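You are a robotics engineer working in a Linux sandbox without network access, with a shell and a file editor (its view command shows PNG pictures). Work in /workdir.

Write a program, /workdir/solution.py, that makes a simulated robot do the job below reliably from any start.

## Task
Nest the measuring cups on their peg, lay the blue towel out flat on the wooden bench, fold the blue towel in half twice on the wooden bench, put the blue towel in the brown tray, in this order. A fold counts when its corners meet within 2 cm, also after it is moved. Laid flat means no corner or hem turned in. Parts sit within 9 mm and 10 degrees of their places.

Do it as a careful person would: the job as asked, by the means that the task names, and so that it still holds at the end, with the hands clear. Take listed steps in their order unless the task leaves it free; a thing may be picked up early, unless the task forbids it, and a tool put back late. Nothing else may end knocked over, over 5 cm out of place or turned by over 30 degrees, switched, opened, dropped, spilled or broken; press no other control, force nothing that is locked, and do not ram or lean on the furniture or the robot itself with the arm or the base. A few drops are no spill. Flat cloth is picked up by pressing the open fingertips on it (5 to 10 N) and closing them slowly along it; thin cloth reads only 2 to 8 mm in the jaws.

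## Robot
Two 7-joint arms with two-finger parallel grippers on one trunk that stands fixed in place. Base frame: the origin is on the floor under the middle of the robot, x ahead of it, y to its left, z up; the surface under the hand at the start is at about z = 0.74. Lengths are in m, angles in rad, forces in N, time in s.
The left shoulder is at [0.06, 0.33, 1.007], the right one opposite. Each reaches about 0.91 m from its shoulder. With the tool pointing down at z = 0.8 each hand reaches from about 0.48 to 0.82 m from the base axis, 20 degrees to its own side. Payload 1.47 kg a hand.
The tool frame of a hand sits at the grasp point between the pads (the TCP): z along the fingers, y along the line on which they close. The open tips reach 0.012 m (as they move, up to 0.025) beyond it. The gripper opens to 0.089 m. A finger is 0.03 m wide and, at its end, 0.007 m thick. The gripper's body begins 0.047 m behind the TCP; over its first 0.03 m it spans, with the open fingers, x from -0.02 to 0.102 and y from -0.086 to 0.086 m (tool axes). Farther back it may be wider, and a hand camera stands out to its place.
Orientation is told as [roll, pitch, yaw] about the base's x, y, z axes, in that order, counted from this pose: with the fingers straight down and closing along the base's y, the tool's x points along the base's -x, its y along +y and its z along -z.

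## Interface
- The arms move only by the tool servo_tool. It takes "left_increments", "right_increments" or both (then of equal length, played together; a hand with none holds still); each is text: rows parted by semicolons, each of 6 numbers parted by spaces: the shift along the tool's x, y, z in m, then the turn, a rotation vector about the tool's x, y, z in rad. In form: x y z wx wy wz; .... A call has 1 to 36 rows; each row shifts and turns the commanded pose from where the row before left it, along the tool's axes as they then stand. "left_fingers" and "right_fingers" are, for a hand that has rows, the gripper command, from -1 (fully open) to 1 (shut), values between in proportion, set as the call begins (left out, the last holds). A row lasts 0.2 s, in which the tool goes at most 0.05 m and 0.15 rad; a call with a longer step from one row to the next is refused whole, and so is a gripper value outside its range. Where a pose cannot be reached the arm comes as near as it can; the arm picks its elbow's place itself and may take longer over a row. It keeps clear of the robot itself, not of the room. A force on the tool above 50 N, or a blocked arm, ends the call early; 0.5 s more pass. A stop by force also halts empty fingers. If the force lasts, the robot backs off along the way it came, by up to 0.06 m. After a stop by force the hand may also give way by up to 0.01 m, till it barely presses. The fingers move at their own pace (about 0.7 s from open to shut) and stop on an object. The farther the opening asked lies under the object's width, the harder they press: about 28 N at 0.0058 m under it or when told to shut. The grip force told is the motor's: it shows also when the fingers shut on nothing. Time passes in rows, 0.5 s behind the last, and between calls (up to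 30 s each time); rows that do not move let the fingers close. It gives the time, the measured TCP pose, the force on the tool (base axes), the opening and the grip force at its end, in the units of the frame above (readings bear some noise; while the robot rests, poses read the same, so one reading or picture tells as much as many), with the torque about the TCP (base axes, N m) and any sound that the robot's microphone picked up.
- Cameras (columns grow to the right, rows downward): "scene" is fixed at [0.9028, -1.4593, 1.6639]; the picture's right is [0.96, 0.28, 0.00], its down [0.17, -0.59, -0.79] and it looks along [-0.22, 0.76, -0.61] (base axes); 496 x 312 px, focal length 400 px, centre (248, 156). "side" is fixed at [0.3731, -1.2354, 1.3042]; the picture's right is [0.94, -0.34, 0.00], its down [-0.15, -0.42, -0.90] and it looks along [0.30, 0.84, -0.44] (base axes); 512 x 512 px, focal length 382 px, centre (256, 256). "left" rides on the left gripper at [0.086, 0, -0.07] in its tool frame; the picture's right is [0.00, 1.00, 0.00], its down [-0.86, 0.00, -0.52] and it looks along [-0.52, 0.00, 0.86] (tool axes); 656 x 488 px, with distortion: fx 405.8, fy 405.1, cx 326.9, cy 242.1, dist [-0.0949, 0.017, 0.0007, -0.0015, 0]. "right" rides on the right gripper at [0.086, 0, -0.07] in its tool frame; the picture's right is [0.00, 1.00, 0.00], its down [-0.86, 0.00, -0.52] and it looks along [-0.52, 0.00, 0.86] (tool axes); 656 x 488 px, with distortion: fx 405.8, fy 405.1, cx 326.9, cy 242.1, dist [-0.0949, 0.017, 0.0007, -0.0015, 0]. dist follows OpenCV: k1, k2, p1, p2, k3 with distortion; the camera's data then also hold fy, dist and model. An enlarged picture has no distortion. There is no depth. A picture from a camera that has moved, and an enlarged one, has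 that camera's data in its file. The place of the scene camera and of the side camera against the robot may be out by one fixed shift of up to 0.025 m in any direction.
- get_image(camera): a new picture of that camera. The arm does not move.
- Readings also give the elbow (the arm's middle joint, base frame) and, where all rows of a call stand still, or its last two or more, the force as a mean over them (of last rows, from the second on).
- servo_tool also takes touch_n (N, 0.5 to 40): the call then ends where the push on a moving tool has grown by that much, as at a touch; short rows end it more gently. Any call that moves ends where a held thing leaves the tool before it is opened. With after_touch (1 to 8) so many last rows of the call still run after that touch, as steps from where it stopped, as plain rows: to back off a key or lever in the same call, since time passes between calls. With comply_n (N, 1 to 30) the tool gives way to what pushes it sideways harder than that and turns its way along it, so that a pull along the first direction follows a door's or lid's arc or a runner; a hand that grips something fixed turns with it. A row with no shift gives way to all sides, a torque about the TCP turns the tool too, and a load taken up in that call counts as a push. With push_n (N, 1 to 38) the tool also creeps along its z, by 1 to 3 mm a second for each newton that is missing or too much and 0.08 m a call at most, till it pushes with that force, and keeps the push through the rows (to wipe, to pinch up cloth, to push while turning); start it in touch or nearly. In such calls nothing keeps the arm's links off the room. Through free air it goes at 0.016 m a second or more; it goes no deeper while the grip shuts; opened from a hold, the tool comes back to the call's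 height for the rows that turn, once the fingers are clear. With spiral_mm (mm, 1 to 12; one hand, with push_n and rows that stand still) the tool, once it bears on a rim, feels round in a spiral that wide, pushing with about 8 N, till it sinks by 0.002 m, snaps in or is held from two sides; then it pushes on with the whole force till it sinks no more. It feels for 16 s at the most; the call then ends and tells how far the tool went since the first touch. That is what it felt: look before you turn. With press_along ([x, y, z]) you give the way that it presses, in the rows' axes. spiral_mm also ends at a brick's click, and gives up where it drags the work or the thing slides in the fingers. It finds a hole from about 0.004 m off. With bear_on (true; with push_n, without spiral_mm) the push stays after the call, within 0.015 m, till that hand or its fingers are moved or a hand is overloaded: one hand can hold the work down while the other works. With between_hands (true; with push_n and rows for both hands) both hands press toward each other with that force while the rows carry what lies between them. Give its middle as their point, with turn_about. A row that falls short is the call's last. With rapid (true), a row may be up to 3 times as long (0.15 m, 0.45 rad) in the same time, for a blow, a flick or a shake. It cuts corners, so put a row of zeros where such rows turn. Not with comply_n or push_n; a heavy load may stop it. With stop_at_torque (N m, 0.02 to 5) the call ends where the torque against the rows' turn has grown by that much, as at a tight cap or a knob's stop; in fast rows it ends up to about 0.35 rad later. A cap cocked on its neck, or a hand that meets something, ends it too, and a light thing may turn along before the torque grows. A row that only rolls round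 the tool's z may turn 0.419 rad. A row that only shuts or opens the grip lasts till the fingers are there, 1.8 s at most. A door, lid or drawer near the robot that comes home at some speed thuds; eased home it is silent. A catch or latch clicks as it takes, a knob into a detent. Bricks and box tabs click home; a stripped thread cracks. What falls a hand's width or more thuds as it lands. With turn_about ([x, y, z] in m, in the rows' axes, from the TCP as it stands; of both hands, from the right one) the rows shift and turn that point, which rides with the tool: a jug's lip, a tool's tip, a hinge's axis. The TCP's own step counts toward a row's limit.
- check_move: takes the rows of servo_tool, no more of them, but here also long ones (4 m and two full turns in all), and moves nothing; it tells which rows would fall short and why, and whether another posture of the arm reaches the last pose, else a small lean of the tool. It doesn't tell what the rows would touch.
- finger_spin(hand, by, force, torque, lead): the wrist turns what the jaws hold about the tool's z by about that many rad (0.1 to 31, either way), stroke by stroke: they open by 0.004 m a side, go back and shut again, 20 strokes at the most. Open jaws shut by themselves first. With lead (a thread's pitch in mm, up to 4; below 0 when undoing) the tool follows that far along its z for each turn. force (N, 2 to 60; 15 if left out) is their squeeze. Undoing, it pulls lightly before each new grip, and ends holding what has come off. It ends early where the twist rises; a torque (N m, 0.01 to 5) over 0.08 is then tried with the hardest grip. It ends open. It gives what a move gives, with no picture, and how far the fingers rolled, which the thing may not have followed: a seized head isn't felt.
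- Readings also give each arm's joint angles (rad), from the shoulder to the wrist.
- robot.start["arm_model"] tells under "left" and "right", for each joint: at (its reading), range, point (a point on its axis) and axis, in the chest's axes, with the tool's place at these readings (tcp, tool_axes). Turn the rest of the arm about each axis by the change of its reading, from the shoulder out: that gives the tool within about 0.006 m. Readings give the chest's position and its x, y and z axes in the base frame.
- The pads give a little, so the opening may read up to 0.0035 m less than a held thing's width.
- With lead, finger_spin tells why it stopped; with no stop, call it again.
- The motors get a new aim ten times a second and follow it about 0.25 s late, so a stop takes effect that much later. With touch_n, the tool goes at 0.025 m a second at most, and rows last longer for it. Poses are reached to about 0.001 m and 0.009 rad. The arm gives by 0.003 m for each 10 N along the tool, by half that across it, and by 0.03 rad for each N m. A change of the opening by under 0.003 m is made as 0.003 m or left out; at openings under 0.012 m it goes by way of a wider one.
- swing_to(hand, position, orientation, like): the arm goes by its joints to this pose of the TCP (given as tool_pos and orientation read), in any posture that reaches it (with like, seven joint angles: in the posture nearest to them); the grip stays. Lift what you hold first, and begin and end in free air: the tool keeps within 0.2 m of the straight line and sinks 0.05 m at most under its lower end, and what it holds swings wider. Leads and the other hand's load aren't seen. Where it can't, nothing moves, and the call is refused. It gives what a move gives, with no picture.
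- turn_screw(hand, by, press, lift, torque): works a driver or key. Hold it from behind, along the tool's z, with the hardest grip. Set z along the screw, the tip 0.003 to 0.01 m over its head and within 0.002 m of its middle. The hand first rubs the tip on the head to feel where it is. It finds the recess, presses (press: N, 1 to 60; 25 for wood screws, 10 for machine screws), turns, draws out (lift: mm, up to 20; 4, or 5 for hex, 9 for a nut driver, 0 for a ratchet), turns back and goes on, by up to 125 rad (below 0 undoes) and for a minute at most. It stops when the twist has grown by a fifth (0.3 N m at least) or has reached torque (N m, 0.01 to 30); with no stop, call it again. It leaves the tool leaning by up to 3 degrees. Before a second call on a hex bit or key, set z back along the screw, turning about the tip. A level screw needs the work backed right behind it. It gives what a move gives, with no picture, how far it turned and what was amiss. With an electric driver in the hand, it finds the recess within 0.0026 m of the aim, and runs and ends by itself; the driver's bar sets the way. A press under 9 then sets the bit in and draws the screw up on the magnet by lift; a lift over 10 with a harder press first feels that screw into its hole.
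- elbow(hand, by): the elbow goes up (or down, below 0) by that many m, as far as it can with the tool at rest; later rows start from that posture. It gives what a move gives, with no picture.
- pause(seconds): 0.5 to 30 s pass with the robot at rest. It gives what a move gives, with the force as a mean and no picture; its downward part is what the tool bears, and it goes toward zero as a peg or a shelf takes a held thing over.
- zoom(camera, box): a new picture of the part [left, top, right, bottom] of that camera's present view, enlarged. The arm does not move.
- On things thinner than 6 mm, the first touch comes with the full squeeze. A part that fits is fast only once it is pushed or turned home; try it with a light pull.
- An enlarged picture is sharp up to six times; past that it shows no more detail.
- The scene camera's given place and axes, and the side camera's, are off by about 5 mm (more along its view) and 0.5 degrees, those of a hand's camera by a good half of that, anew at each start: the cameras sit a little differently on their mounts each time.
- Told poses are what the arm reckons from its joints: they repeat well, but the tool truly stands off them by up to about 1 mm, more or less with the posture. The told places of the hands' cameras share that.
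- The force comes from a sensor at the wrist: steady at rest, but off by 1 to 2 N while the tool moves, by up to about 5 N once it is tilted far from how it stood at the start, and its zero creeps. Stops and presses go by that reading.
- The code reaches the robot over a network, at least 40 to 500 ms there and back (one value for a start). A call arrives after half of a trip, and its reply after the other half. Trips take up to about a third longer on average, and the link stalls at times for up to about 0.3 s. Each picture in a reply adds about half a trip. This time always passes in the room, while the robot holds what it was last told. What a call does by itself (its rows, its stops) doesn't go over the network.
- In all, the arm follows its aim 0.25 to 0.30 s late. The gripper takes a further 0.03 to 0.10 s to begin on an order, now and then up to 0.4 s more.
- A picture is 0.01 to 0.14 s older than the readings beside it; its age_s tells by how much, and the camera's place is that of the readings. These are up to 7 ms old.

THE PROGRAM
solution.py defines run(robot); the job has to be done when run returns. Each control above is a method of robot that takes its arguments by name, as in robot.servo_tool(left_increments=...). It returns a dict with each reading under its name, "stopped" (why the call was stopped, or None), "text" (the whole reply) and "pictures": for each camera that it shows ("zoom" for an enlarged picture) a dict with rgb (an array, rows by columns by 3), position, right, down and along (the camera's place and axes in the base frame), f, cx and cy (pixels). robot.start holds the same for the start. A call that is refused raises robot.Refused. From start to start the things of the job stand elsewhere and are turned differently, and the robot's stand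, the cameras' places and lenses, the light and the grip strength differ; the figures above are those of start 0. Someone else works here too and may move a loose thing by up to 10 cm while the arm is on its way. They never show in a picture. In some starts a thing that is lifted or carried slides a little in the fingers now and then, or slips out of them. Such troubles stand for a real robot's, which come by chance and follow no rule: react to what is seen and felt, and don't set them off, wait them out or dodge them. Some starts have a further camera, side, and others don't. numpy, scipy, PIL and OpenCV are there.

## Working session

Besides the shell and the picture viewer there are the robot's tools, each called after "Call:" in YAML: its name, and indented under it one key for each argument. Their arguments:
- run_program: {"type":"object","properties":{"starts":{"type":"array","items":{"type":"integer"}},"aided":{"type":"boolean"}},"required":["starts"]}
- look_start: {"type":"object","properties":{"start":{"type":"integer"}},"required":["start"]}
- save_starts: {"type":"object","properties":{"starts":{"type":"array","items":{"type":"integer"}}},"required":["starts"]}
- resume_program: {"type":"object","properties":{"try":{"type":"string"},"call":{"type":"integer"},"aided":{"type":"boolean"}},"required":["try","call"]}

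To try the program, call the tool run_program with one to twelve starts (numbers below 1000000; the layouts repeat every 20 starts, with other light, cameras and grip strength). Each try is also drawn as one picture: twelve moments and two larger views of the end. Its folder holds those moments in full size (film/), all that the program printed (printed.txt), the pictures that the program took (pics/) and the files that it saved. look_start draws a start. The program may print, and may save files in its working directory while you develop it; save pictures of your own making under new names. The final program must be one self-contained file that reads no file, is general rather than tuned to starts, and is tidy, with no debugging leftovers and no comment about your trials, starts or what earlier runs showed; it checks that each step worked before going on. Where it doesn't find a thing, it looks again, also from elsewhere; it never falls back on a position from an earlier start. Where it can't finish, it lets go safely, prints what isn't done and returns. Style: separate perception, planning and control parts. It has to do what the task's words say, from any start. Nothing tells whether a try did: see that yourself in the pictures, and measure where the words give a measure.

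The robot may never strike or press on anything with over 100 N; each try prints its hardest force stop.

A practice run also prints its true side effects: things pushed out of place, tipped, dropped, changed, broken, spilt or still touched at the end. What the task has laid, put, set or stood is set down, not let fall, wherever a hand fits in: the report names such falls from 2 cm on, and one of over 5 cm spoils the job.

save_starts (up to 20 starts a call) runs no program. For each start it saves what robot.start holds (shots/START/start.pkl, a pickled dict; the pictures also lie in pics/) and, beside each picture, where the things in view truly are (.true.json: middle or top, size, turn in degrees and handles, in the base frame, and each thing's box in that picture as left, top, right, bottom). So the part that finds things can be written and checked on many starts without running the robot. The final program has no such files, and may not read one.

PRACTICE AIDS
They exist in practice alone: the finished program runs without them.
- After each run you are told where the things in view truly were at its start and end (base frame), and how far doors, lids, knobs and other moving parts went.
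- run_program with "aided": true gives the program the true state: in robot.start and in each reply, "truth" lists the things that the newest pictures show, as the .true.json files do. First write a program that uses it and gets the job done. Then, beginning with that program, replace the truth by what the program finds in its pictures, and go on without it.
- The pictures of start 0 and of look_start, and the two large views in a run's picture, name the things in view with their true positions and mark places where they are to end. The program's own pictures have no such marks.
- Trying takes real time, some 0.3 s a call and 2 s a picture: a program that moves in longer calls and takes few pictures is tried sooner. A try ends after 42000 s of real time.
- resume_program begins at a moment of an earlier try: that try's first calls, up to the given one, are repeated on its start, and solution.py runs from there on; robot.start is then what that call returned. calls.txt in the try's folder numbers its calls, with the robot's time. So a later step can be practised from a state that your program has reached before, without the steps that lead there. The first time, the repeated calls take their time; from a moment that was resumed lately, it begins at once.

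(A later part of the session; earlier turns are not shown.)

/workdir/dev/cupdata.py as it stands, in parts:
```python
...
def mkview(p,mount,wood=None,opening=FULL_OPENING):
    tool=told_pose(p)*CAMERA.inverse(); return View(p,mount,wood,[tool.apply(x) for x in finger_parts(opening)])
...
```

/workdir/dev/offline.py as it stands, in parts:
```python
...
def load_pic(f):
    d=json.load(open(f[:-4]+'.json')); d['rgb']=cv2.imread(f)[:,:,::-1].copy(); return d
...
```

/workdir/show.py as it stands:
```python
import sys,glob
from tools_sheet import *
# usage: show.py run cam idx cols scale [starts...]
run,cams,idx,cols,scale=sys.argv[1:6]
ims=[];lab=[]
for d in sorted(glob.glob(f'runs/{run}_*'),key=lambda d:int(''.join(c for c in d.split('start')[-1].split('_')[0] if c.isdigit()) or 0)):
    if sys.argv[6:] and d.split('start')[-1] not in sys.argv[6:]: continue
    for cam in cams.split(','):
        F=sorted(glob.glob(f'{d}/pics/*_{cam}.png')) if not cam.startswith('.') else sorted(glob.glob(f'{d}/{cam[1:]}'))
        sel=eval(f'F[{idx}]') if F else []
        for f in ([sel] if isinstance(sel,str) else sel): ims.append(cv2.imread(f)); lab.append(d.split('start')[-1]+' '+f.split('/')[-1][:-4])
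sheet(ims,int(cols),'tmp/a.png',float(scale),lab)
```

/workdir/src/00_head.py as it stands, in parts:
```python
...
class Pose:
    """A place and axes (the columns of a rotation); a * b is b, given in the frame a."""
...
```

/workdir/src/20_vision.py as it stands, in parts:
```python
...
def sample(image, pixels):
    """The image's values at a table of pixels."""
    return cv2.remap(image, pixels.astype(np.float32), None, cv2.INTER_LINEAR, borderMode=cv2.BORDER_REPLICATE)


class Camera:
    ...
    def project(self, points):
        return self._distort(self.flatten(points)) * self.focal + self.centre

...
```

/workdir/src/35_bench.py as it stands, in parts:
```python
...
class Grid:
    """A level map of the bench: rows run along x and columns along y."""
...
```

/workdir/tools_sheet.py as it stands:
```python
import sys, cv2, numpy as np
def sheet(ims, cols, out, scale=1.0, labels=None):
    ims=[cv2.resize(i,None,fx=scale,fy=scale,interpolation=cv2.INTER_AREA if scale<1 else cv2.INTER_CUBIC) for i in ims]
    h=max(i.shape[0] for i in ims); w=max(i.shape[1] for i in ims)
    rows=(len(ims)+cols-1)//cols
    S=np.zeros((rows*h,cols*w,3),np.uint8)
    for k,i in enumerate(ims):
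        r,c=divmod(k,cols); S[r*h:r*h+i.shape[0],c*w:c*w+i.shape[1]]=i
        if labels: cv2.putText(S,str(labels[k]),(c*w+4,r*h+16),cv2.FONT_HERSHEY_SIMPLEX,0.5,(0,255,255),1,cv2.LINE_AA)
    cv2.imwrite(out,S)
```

```bash
cd /workdir; cp -r src src_bak_cups; cat dev/exp3.py dev/exp4.py | head -120; rm -f tmp/a.png; python3 show.py 006 left 1: 6 0.4
```

```text
def run(robot):
    r=Spy(robot); a=Arms(r); s=start_no()
    a.travel({'left':(np.array([0.45,0.15,1.0]),tool_axes(np.pi)),'right':(np.array([0.45,-0.3,1.05]),tool_axes(-1.57,(0,1.0)))})
    r.get_image(camera='right'); r.zoom(camera='side',box=[60,0,260,200])
    a.travel({'left':(np.array([0.45,0.15,1.0]),tool_axes(np.pi/2))}); r.get_image(camera='right')
    a.travel({'left':park('left'),'right':park('right')})
    res=[]
    def case(pl,yl,pr,yr,ll=(0,0),lr=(0,0)):
        G={'left':(np.array(pl),tool_axes(yl,ll)),'right':(np.array(pr),tool_axes(yr,lr))}
        ok=a.travel(G); log('CASE',pl,yl,pr,yr,ok, a.state['text'].split('\n')[0][:200] if not ok else '')
        res.append((G,ok,{h:a.joints(h) for h in HANDS}))
        if not ok: log([l for l in a.state['text'].split('\n') if not l.startswith(('left_','right_','chest','time'))])
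    Z=0.9
    for gap in (0.25,0.15,0.08): case([0.5,gap/2,Z],3*np.pi/2,[0.5,-gap/2,Z],-3*np.pi/2)
    a.travel({'left':park('left'),'right':park('right')})
    for gap in (0.25,0.15,0.08): case([0.5,gap/2,Z],np.pi,[0.5,-gap/2,Z],-np.pi)
    a.travel({'left':park('left'),'right':park('right')})
    case([0.53,0.15,Z],np.pi,[0.34,-0.15,Z],-0.3)
    for y in (0.0,-0.1,-0.2,-0.28): case([0.53,y,Z],np.pi,[0.34,y,Z],-0.3,ll=lean_for('left',[0.53,y,Z]))
    a.travel({'left':(np.array([0.55,0.1,1.0]),tool_axes(np.pi))}); a.travel({'left':park('left'),'right':park('right')})
    case([0.34,0.15,Z],0.3,[0.53,-0.15,Z],-np.pi)
    for y in (0.1,0.0,-0.1,-0.2,-0.28): case([0.34,y,Z],0.3,[0.53,y,Z],-np.pi)
    x=r.check_move(left_increments='0 -0.3 0 0 0 0; 0 0 0.05 0 0 0'); log(x)
    pickle.dump(res,open('res.pkl','wb'))
def cam_pose(hand,target,back,yaw=None):
    """camera looks at target from target+back"""
    back=np.array(back,float); al=-unit(back)
    az=heading(np.array(target[:2])-[0.06,0.33*SIDE[hand]])
    best=None
    for y in np.arange(0,2*np.pi,0.1):
        dn=np.array([np.cos(y),np.sin(y),0.0]); dn=unit(dn-al*(dn@al)); rt=np.cross(dn,al)
        C=np.array([rt,dn,al]).T
        K=np.array([[0,1,0],[-0.856,0,-0.517],[-0.517,0,0.856]]).T
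        R=C@K.T; p=np.array(target)+back-R@np.array([0.086,0,-0.07])
        sc=A.model[hand].strain(p,R)+ (1+R[2,2])*1.0
        if best is None or sc<best[0]: best=(sc,p,R)
    return best[1],best[2]
def zoom_at(r,cam,pt,half):
    v=View(r.get_image(camera=cam)['pictures'][cam]); u=v.project(pt)
    r.zoom(camera=cam,box=[int(max(0,u[0]-half)),int(max(0,u[1]-half)),int(min(656,u[0]+half)),int(min(488,u[1]+half))])
def run(robot):
    global A
    r=Spy(robot); a=A=Arms(r); s=start_no()
    a.travel({'right':park('right')})
    T={}
    for c in ('scene','left'):
        r.get_image(camera=c)
        for t in r.truth: T[t['name'].split()[0]]=t
    pickle.dump(T,open('T.pkl','wb'))
    b=np.array(T['cup']['centre'])
    a.travel({'left':cam_pose('left',b,[0,0,0.42])}); r.get_image(camera='left')
    a.travel({'left':cam_pose('left',b,[-0.15,0,0.36])}); r.get_image(camera='left')
    a.travel({'left':cam_pose('left',b,[0.0,-0.2,0.33])}); r.get_image(camera='left')
    for n in ('teal','yellow','pink','orange','white'):
        c=np.array(T[n]['centre']); h=direction(np.radians(T[n]['yaw']-90))
        a.travel({'left':cam_pose('left',c,[0,0,0.25])}); zoom_at(r,'left',c,140)
        sd=normal(h); sd=sd if sd@(c[:2]-[0.06,0.33])<0 else -sd
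        a.travel({'left':cam_pose('left',c,[*(0.19*sd),0.19])}); zoom_at(r,'left',c,140)
```

View /workdir/tmp/a.png

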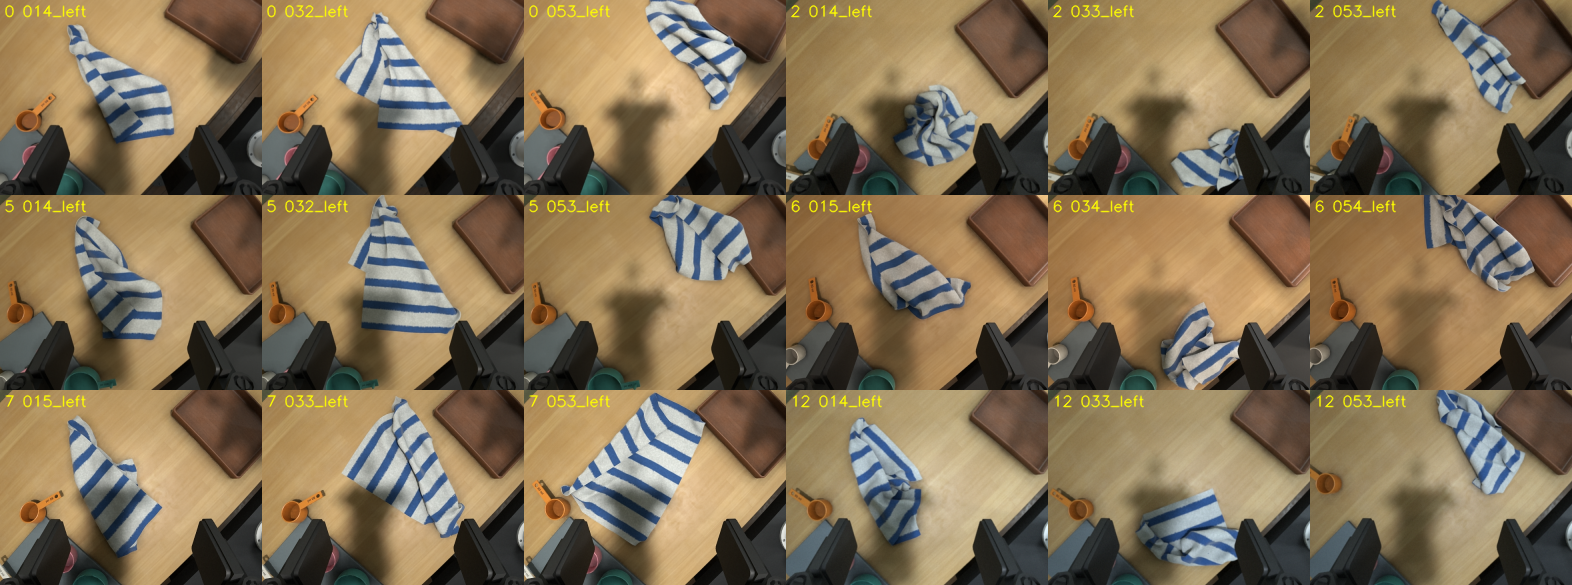

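```bash
cd /workdir; cat dev/offline.py; cat > dev/t1.py <<'EOF'
exec(open('/workdir/dev/cupdata.py').read()); exec(open('/workdir/src/35_bench.py').read())
ims=[]
for f in ('006_start7/pics/053_left.png','006_start7/pics/033_left.png','006_start0/pics/032_left.png','006_start5/pics/032_left.png'):
    v=mkview(load_pic('/workdir/runs/'+f),Pose())
    g=Grid(0.001,(0.22,-0.4),(0.85,0.2)); px=v.project(np.dstack([g.xy,np.full(g.xy.shape[:2],0.742)]))
    im=sample(v.rgb,px)[...,::-1].astype(np.uint8).copy()
    for k in range(0,630,50): cv2.line(im,(0,k),(8,k),(0,0,255)); cv2.line(im,(k,0),(k,8),(0,0,255))
    ims.append(im)
cv2.imwrite('/workdir/tmp/a.png',np.vstack([np.hstack(ims[:2]),np.hstack(ims[2:])]))
EOF
rm -f tmp/a.png; python3 dev/t1.py; grep TOWEL runs/006_start7/log.txt | tail -2 | cut -c1-200
```

```text
import sys; sys.path.insert(0,"/workdir")
from tools_sheet import sheet
import json, glob, pickle
np.set_printoptions(precision=3, suppress=True, linewidth=200)
def load_pic(f):
    d=json.load(open(f[:-4]+'.json')); d['rgb']=cv2.imread(f)[:,:,::-1].copy(); return d
def ortho(v,x0=0.2,x1=0.9,y0=-0.5,y1=0.25,res=0.001,z=0.741):
    X,Y=np.meshgrid(np.arange(x0,x1,res),np.arange(y0,y1,res),indexing='ij')
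    uv=v.project(np.stack([X,Y,np.full_like(X,z)],-1)).astype(np.float32)
    return cv2.remap(v.rgb,uv[...,0],uv[...,1],cv2.INTER_CUBIC)
   TOWEL open 0.14 top 1.171 [[0.322, 0.1, 1.14], [0.275, -0.285, 1.065], [0.31, -0.378, 0.977], [0.353, 0.039, 0.839]] {}
   TOWEL open 0.72 top 0.771 [[0.707, 0.098, 0.754], [0.601, -0.288, 0.744], [0.529, -0.357, 0.754], [0.428, 0.045, 0.741]] {}
```

View /workdir/tmp/a.png

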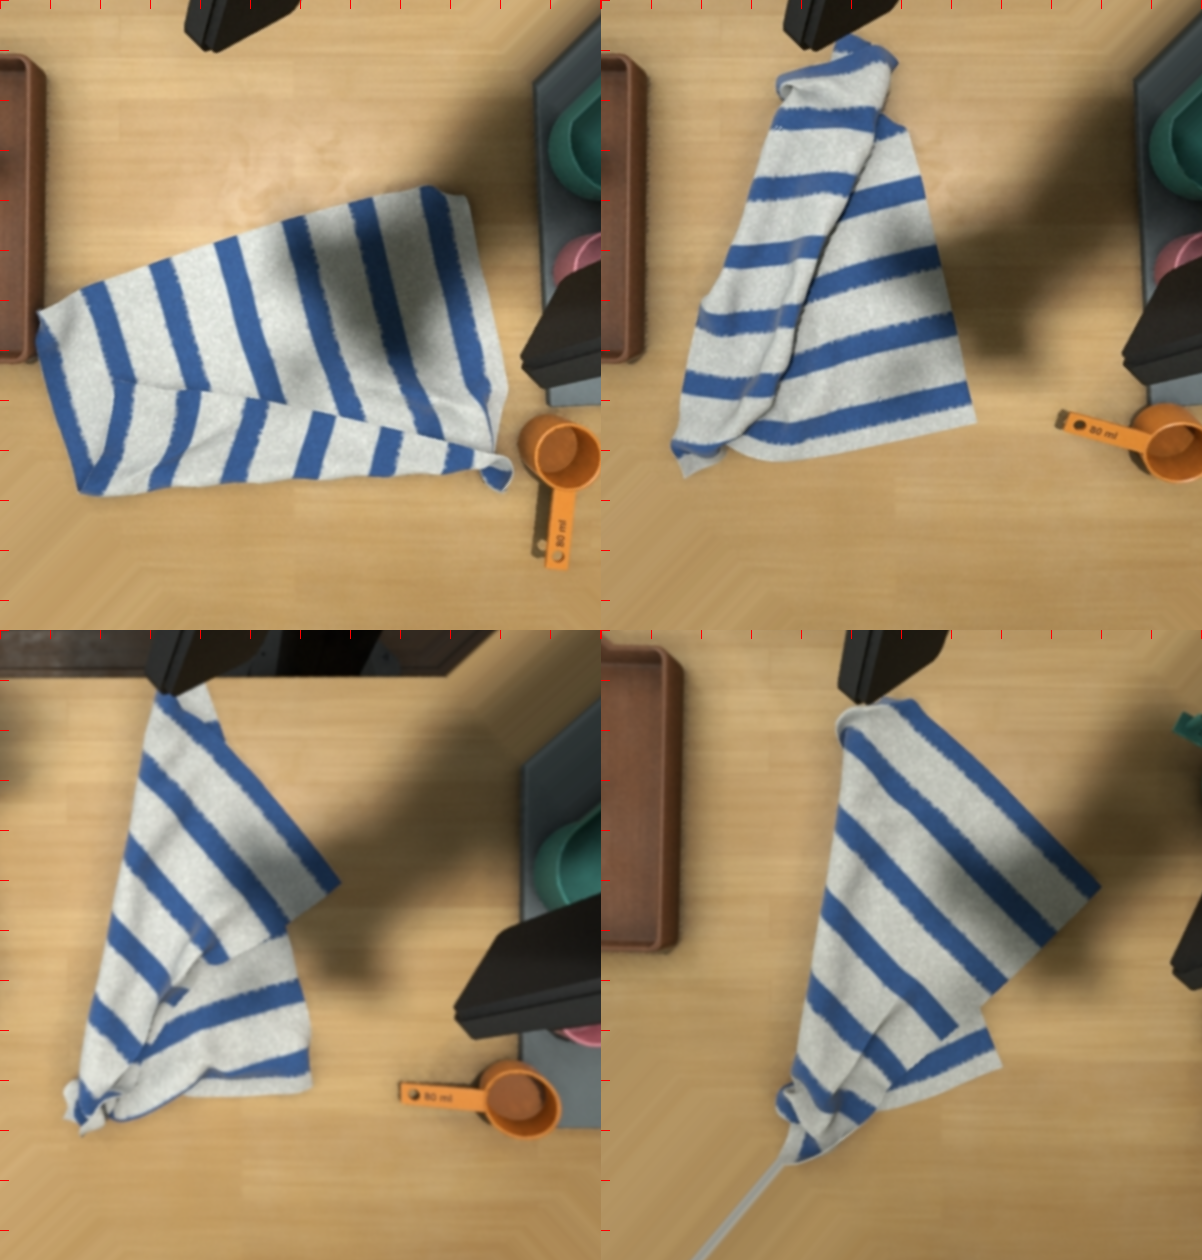

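```bash
cd /workdir && ls && ls src dev && wc -l src/* dev/* && cat src/00_head.py src/20_vision.py
```

```text
__pycache__
cupsum.sh
dev
mk.sh
pics
runs
shots
show.py
solution.py
src
src_bak_cups
start0
tmp
tools_sheet.py
dev:
base.py
colours.py
colours2.py
cupdata.py
dbg.py
exp1.py
exp2.py
exp3.py
exp4.py
exp5.py
exp6.py
exp_common.py
fit_dims.py
fit_fingers.py
kin.py
offline.py
old_control.py
run_cups.py
t1.py
test_cups.py
test_grasp.py
test_mount.py
test_mount2.py
test_rect.py
truth.py

src:
00_head.py
20_vision.py
30_cups.py
35_bench.py
40_plan.py
42_plan_cups.py
50_control.py
60_cupjob.py
90_run.py
   128 src/00_head.py
   248 src/20_vision.py
   223 src/30_cups.py
    79 src/35_bench.py
   106 src/40_plan.py
   160 src/42_plan_cups.py
   150 src/50_control.py
   234 src/60_cupjob.py
    14 src/90_run.py
    45 dev/base.py
    28 dev/colours.py
    20 dev/colours2.py
    23 dev/cupdata.py
    45 dev/dbg.py
    14 dev/exp1.py
    32 dev/exp2.py
    24 dev/exp3.py
    34 dev/exp4.py
    27 dev/exp5.py
    21 dev/exp6.py
    48 dev/exp_common.py
    42 dev/fit_dims.py
    51 dev/fit_fingers.py
    23 dev/kin.py
    10 dev/offline.py
   173 dev/old_control.py
    12 dev/run_cups.py
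     9 dev/t1.py
    16 dev/test_cups.py
    15 dev/test_grasp.py
    23 dev/test_mount.py
     9 dev/test_mount2.py
     4 dev/test_rect.py
     6 dev/truth.py
  2096 total
"""Nest the measuring cups, lay the towel flat, fold it twice and put it in the tray."""
from functools import lru_cache

import cv2
import numpy as np
from scipy.spatial.transform import Rotation

HANDS = ("left", "right")
SIDE = {"left": 1.0, "right": -1.0}
OTHER = {"left": "right", "right": "left"}
UP = np.array([0.0, 0.0, 1.0])
BENCH_Z = 0.74

# ----------------------------------------------------------------------------
# Geometry
# ----------------------------------------------------------------------------
FINGERS_DOWN = np.diag([-1.0, 1.0, -1.0])


def unit(v):
    v = np.asarray(v, float)
    return v / max(np.linalg.norm(v), 1e-12)


def wrap(angle):
    return (angle + np.pi) % (2 * np.pi) - np.pi


def heading(v):
    return float(np.arctan2(v[1], v[0]))


def direction(angle):
    return np.array([np.cos(angle), np.sin(angle)])


def normal(v):
    """The plane vector turned a quarter turn counterclockwise."""
    return np.array([-v[1], v[0]])


def at_height(xy, z):
    return np.array([xy[0], xy[1], z])


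def turn(vector):
    return cv2.Rodrigues(np.asarray(vector, float))[0]


def turn_vector(matrix):
    return Rotation.from_matrix(matrix).as_rotvec()


def tool_axes(yaw, lean=(0.0, 0.0)):
    """Fingers down at this yaw, then swung toward the plane vector lean by its length (rad)."""
    return turn([lean[1], -lean[0], 0.0]) @ turn([0.0, 0.0, yaw]) @ FINGERS_DOWN


class Pose:
    """A place and axes (the columns of a rotation); a * b is b, given in the frame a."""

    def __init__(self, place=(0.0, 0.0, 0.0), axes=np.eye(3)):
        self.place, self.axes = np.array(place, float), np.array(axes, float)

    def __mul__(self, other):
        return Pose(self.apply(other.place), self.axes @ other.axes)

    def apply(self, points):
        return np.asarray(points) @ self.axes.T + self.place

    def inverse(self):
        return Pose(-self.place @ self.axes, self.axes.T)

    def moved(self, shift, twist=(0.0, 0.0, 0.0)):
        """Shifted and turned along the axes of the frame it is given in."""
        return Pose(self.place + shift, turn(twist) @ self.axes)

    def offset_from(self, other):
        """The shift and twist by which the other pose is moved onto this one."""
        return np.r_[self.place - other.place, turn_vector(self.axes @ other.axes.T)]

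    def toward(self, other, share):
        return self.moved(*(share * other.offset_from(self)).reshape(2, 3))

    def angle_to(self, other):
        return float(np.linalg.norm(turn_vector(self.axes.T @ other.axes)))

    def distance_to(self, other):
        return float(np.linalg.norm(self.place - other.place))


def circle(radius, z, x=0.0, count=64):
    angles = np.arange(count) * 2 * np.pi / count
    return np.c_[x + radius * np.cos(angles), radius * np.sin(angles), np.full(count, z)]


def box(xs, ys, zs):
    return np.array([[x, y, z] for x in xs for y in ys for z in zs], float)


# ----------------------------------------------------------------------------
# The hand, in its tool frame
# ----------------------------------------------------------------------------
FULL_OPENING = 0.0888
ARM_RADIUS = 0.06
BALL = np.r_[circle(1.08, 0.0, count=8), circle(0.76, 0.76, count=8), circle(0.76, -0.76, count=8), [UP, -UP]]
CAMERA = Pose([0.0863, 0.0, -0.0704], turn([0, -0.5434, 0]) @ turn([0, 0, np.pi / 2]))


def tip_reach(opening):
    """How far the fingertips stand beyond the TCP; they swing on links as they close."""
    return float(np.interp(opening, [0.0, 0.02, 0.05, 0.07, FULL_OPENING], [0.0275, 0.027, 0.024, 0.0195, 0.0125]))


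def finger_parts(opening):
    """The two fingers with their links, each as the corner points of a convex body."""
    tip, pad = tip_reach(opening), opening / 2
    finger = np.r_[box((-0.016, 0.016), (pad, pad + 0.009), (tip + 0.001,)),
                   box((-0.017, 0.017), (pad, pad + 0.013), (tip - 0.04,))]
    link = box((-0.019, 0.019), (pad - 0.002, pad + 0.035), (tip - 0.038, tip - 0.075))
    return [part * [1, side, 1] for part in (finger, link) for side in (1, -1)]


def hand_parts(opening):
    """The fingers, the gripper's body and the camera with its stalk."""
    return finger_parts(opening) + [box((-0.04, 0.04), (-0.066, 0.066), (-0.06, -0.15)),
                                    np.r_[box((0.066, 0.106), (-0.022, 0.022), (-0.052, -0.088)),
                                          box((0.03,), (-0.01, 0.01), (-0.115, -0.13))]]


# ----------------------------------------------------------------------------
# Perception: pictures and colours
# ----------------------------------------------------------------------------
# Each colour is a line in the plane of log(red / green) and log(blue / green), counted from the bench's wood.
SHADES = {
    "wood": [(-0.04, 0.12), (0.02, -0.14)],
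    "grey": [(-0.30, 0.45), (-0.285, 0.41)],
    "white": [(-0.21, 0.36), (-0.12, 0.22)],
    "teal": [(-0.5, 0.39), (-2.0, 0.24)],
    "yellow": [(-0.04, -0.28), (0.16, -2.0)],
    "pink": [(0.0, 0.44), (1.2, 0.65)],
    "orange": [(0.2, 0.0), (0.3, -0.4), (0.9, -2.0)],
    "brown": [(0.1, 0.2), (0.16, 0.1)],
    "blue": [(-0.38, 0.62), (-0.8, 0.95)],
}
SHADE_STEP, SHADE_SPAN = 0.01, 2.0


@lru_cache(maxsize=None)
def shade_distances(name):
    """For every hue of the table, how far it lies from this colour's line."""
    steps = np.arange(-SHADE_SPAN, SHADE_SPAN, SHADE_STEP)
    hues, line = np.dstack(np.meshgrid(steps, steps)), np.array(SHADES[name])
    distances = []
    for a, b in zip(line[:-1], line[1:]):
        share = np.clip((hues - a) @ (b - a) / ((b - a) @ (b - a)), 0, 1)
        distances.append(np.linalg.norm(hues - a - share[..., None] * (b - a), axis=-1))
    return np.min(distances, 0).astype(np.float32)


@lru_cache(maxsize=None)
def shade_table(names):
    """For every hue of the table, from 0 to 1, how much nearer it is to one of these colours than to the rest."""
    own = np.min([shade_distances(name) for name in names], 0)
    rest = np.min([shade_distances(name) for name in SHADES if name not in names], 0)
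    return np.clip(0.5 + 1.0 * (rest - own) / (rest + own + 0.01), 0, 1)


def sample(image, pixels):
    """The image's values at a table of pixels."""
    return cv2.remap(image, pixels.astype(np.float32), None, cv2.INTER_LINEAR, borderMode=cv2.BORDER_REPLICATE)


class Camera:
    """A lens at a pose, whose axes are the picture's right, its down and the way it looks."""

    def __init__(self, picture, pose):
        self.pose = pose
        self.focal = np.array([picture["f"], picture.get("fy", picture["f"])])
        self.centre = np.array([picture["cx"], picture["cy"]]) - 0.5
        self.dist = np.array(picture.get("dist", np.zeros(5)), float)
        self.size = np.array(picture["rgb"].shape[1::-1])

    def _distort(self, ideal):
        k1, k2, p1, p2, k3 = self.dist
        x, y = ideal[..., 0], ideal[..., 1]
        r2 = np.minimum(x * x + y * y, 2.0)
        gain = 1 + r2 * (k1 + r2 * (k2 + r2 * k3))
        return np.stack([x * gain + 2 * p1 * x * y + p2 * (r2 + 2 * x * x),
                         y * gain + 2 * p2 * x * y + p1 * (r2 + 2 * y * y)], -1)

    def flatten(self, points):
        """Points as an ideal camera of focal length 1 would see them."""
        local = (np.asarray(points) - self.pose.place) @ self.pose.axes
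        return local[..., :2] / np.maximum(local[..., 2:], 5e-3)

    def project(self, points):
        return self._distort(self.flatten(points)) * self.focal + self.centre

    def rays(self, pixels):
        seen = (np.asarray(pixels, float) - self.centre) / self.focal
        ideal = seen.copy()
        for _ in range(6):
            ideal += seen - self._distort(ideal)
        return np.concatenate([ideal, np.ones_like(ideal[..., :1])], -1) @ self.pose.axes.T

    def on_plane(self, pixels, z):
        rays = self.rays(pixels)
        return self.pose.place + rays * ((z - self.pose.place[2]) / np.minimum(rays[..., 2:], -1e-3))

    def paint(self, parts):
        """The mask of the pixels that these convex bodies cover."""
        mask = np.zeros(self.size[::-1], np.uint8)
        for part in parts:
            corners = np.clip(self.project(part), -5000, 5000).round().astype(np.int32)
            cv2.fillConvexPoly(mask, cv2.convexHull(corners), 1)
        return mask


def told_pose(picture):
    return Pose(picture["position"], np.array([picture["right"], picture["down"], picture["along"]]).T)


class View(Camera):
    """One picture: its hues counted from the wood's, and the part of it that the robot does not hide."""

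    def __init__(self, picture, mount=Pose(), wood=None, hiding=()):
        self.told = told_pose(picture)
        super().__init__(picture, self.told * mount)
        self.rgb = cv2.GaussianBlur(picture["rgb"].astype(np.float32), (0, 0), 0.8)
        logs = np.log(self.rgb + 4)
        self.hues = logs[..., ::2] - logs[..., 1:2]
        self.free = np.ones(self.size[::-1], np.uint8)
        self.hide(hiding)
        self.wood = self._commonest_warm_hue() if wood is None else wood
        self.hues -= self.wood
        self._likeness = {}

    def hide(self, parts):
        self.free &= 1 - cv2.dilate(self.paint(parts), np.ones((7, 7), np.uint8))

    def _commonest_warm_hue(self):
        lit = self.rgb[..., 1] > 0.5 * np.percentile(self.rgb[..., 1], 90)
        hues = self.hues[lit & (self.free > 0) & (self.hues[..., 0] - self.hues[..., 1] > 0.25)][::5]
        if not len(hues):
            return np.array([0.19, -0.43], np.float32)
        wood = np.median(hues, 0)
        for spread in (0.25, 0.15, 0.1):
            gaps = np.linalg.norm(hues - wood, axis=1)
            wood = np.median(hues[gaps <= max(spread, gaps.min())], 0)
        return wood

    def likeness(self, *names):
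        """From 0 to 1, how much each pixel looks like one of these colours."""
        if names not in self._likeness:
            self._likeness[names] = sample(shade_table(names), (self.hues + SHADE_SPAN) / SHADE_STEP)
        return self._likeness[names]

    def shows(self, pixels):
        inside = np.all((pixels >= 2) & (pixels < self.size - 3), axis=-1)
        index = np.clip(pixels, 0, self.size - 1).astype(int)
        return inside & (self.free[index[..., 1], index[..., 0]] > 0)


# ----------------------------------------------------------------------------
# Perception: fitting a shape to the edges in pictures
# ----------------------------------------------------------------------------
def profiles(image, pixels, normals, reach, step):
    """The image's values along short lines through the pixels, and the offsets at which they are taken."""
    offsets = np.arange(-round(reach / step), round(reach / step) + 1) * step
    return sample(image, pixels[:, None] + offsets[:, None] * normals[:, None]), offsets


def peaks(strength, offsets):
    """Where each row of strength is greatest, between the samples, and how great it is there."""
    rows = np.arange(len(strength))
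    best = np.clip(strength.argmax(1), 1, len(offsets) - 2)
    before, at, after = (strength[rows, best + k] for k in (-1, 0, 1))
    part = np.clip(0.5 * (before - after) / np.minimum(before - 2 * at + after, -1e-9), -1, 1)
    return offsets[best] + part * (offsets[1] - offsets[0]), at


def normals_of(camera, points, tangents):
    along = camera.project(points + 1e-4 * tangents) - camera.project(points)
    return np.c_[along[:, 1], -along[:, 0]] / np.maximum(np.linalg.norm(along, axis=1, keepdims=True), 1e-12)


class Sighting:
    """Points of a thing, in its own frame, and the edges at which a camera sees them."""

    def __init__(self, camera, points, pixels, normals, weights):
        self.camera, self.points, self.pixels, self.normals, self.weights = camera, points, pixels, normals, weights

    def misses(self, pose):
        return ((self.camera.project(pose.apply(self.points)) - self.pixels) * self.normals).sum(1)


def least_misses(misses, weights, tolerance, values, slack):
    """The values, kept within slack of zero, that make the misses least; misses far past the tolerance count little."""
    for _ in range(3):
        miss = misses(values)
        slopes = np.array([misses(values + step) - miss for step in 1e-6 * np.eye(len(values))]).T / 1e-6
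        pull = weights / (tolerance ** 2 + miss ** 2)
        values = values - np.linalg.solve((slopes.T * pull) @ slopes + np.diag(slack ** -2.0),
                                          slopes.T @ (pull * miss) + values / slack ** 2)
    return values


def adjust(pose, sightings, tolerance, anchor, slack):
    """Moves a pose so that its points fall on the edges seen, while it keeps within slack of the anchor."""
    def misses(values):
        moved = anchor.moved(values[:3], values[3:])
        return np.concatenate([sighting.misses(moved) for sighting in sightings])

    values = least_misses(misses, np.concatenate([sighting.weights for sighting in sightings]), tolerance,
                          pose.offset_from(anchor), slack)
    return anchor.moved(values[:3], values[3:])


def finger_edges():
    """Points and tangents of the straight outlines of the open fingers; the finger lies to the tangent's left."""
    pad = FULL_OPENING / 2
    lines = [((0.0128, pad + 0.0035, 0.0132), (0.0128, pad + 0.008, 0.0132), 4),
             ((-0.011, pad, 0.0113), (0.011, pad, 0.0113), 12),
             ((-0.0149, pad, -0.019), (-0.0149, pad, 0.007), 14),
             ((0.0128, pad + 0.0089, 0.011), (0.0128, pad + 0.0089, -0.003), 8),
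             ((0.0128, pad + 0.01, -0.009), (0.0128, pad + 0.01, -0.025), 8)]
    points = np.concatenate([np.linspace(start, end, count) for start, end, count in lines])
    tangents = np.concatenate([np.tile(unit(np.subtract(end, start)), (count, 1)) for start, end, count in lines])
    return np.r_[points, points * [1, -1, 1]], np.r_[tangents, tangents * [-1, 1, -1]]


class Mount:
    """How a hand's camera sits off its told pose, found from things of known shape in its pictures."""

    SLACK = np.array([0.003, 0.003, 0.005, 0.003, 0.003, 0.003])

    def __init__(self, pictures, tools):
        """The pictures show the wide open fingers; tools are the hand's poses as they were taken."""
        grey = np.mean([picture["rgb"].mean(2) for picture in pictures], 0).astype(np.float32)
        grey, self.camera = cv2.GaussianBlur(grey, (0, 0), 0.8), Camera(pictures[0], Pose())
        points, tangents = finger_edges()
        points = np.mean([(told_pose(picture).inverse() * tool).apply(points) for picture, tool in zip(pictures, tools)], 0)
        self.error = Pose()
        for reach in (30, 22, 12, 6, 3, 2):
            pixels = self.camera.project(self.error.apply(points))
            normals = normals_of(self.camera, self.error.apply(points), tangents @ CAMERA.axes)
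            values, offsets = profiles(grey, pixels, normals, reach, 0.5)
            offset, rise = peaks(np.gradient(values, axis=1), offsets)
            weights = 0.25 * np.clip(rise / 8, 0, 1) ** 2 * (pixels[:, 1] < self.camera.size[1] - 4)
            self.fingers = Sighting(self.camera, points, pixels + offset[:, None] * normals, normals, weights)
            self.error = adjust(self.error, [self.fingers], max(0.8, reach / 6), Pose(), self.SLACK)

    @property
    def pose(self):
        return self.error.inverse()

    def refine(self, things, tolerance):
        """Fits the mount along with the poses of things, each given as (pose, anchor, slack, sightings)."""
        def poses(values):
            return [anchor.moved(part[:3], part[3:]) for anchor, part in zip(anchors, values.reshape(-1, 6))]

        def misses(values):
            error, *moved = poses(values)
            return np.concatenate([self.fingers.misses(error)] + [
                sighting.misses(sighting.camera.pose * error * sighting.camera.told.inverse() * pose)
                for pose, thing in zip(moved, things) for sighting in thing[3]])

        unknowns = [(self.error, Pose(), self.SLACK)] + [thing[:3] for thing in things]
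        anchors = [anchor for _, anchor, _ in unknowns]
        weights = [self.fingers.weights] + [0.25 * sighting.weights for thing in things for sighting in thing[3]]
        self.error, *moved = poses(least_misses(
            misses, np.concatenate(weights), tolerance,
            np.concatenate([pose.offset_from(anchor) for pose, anchor, _ in unknowns]),
            np.concatenate([slack for _, _, slack in unknowns])))
        return moved
```

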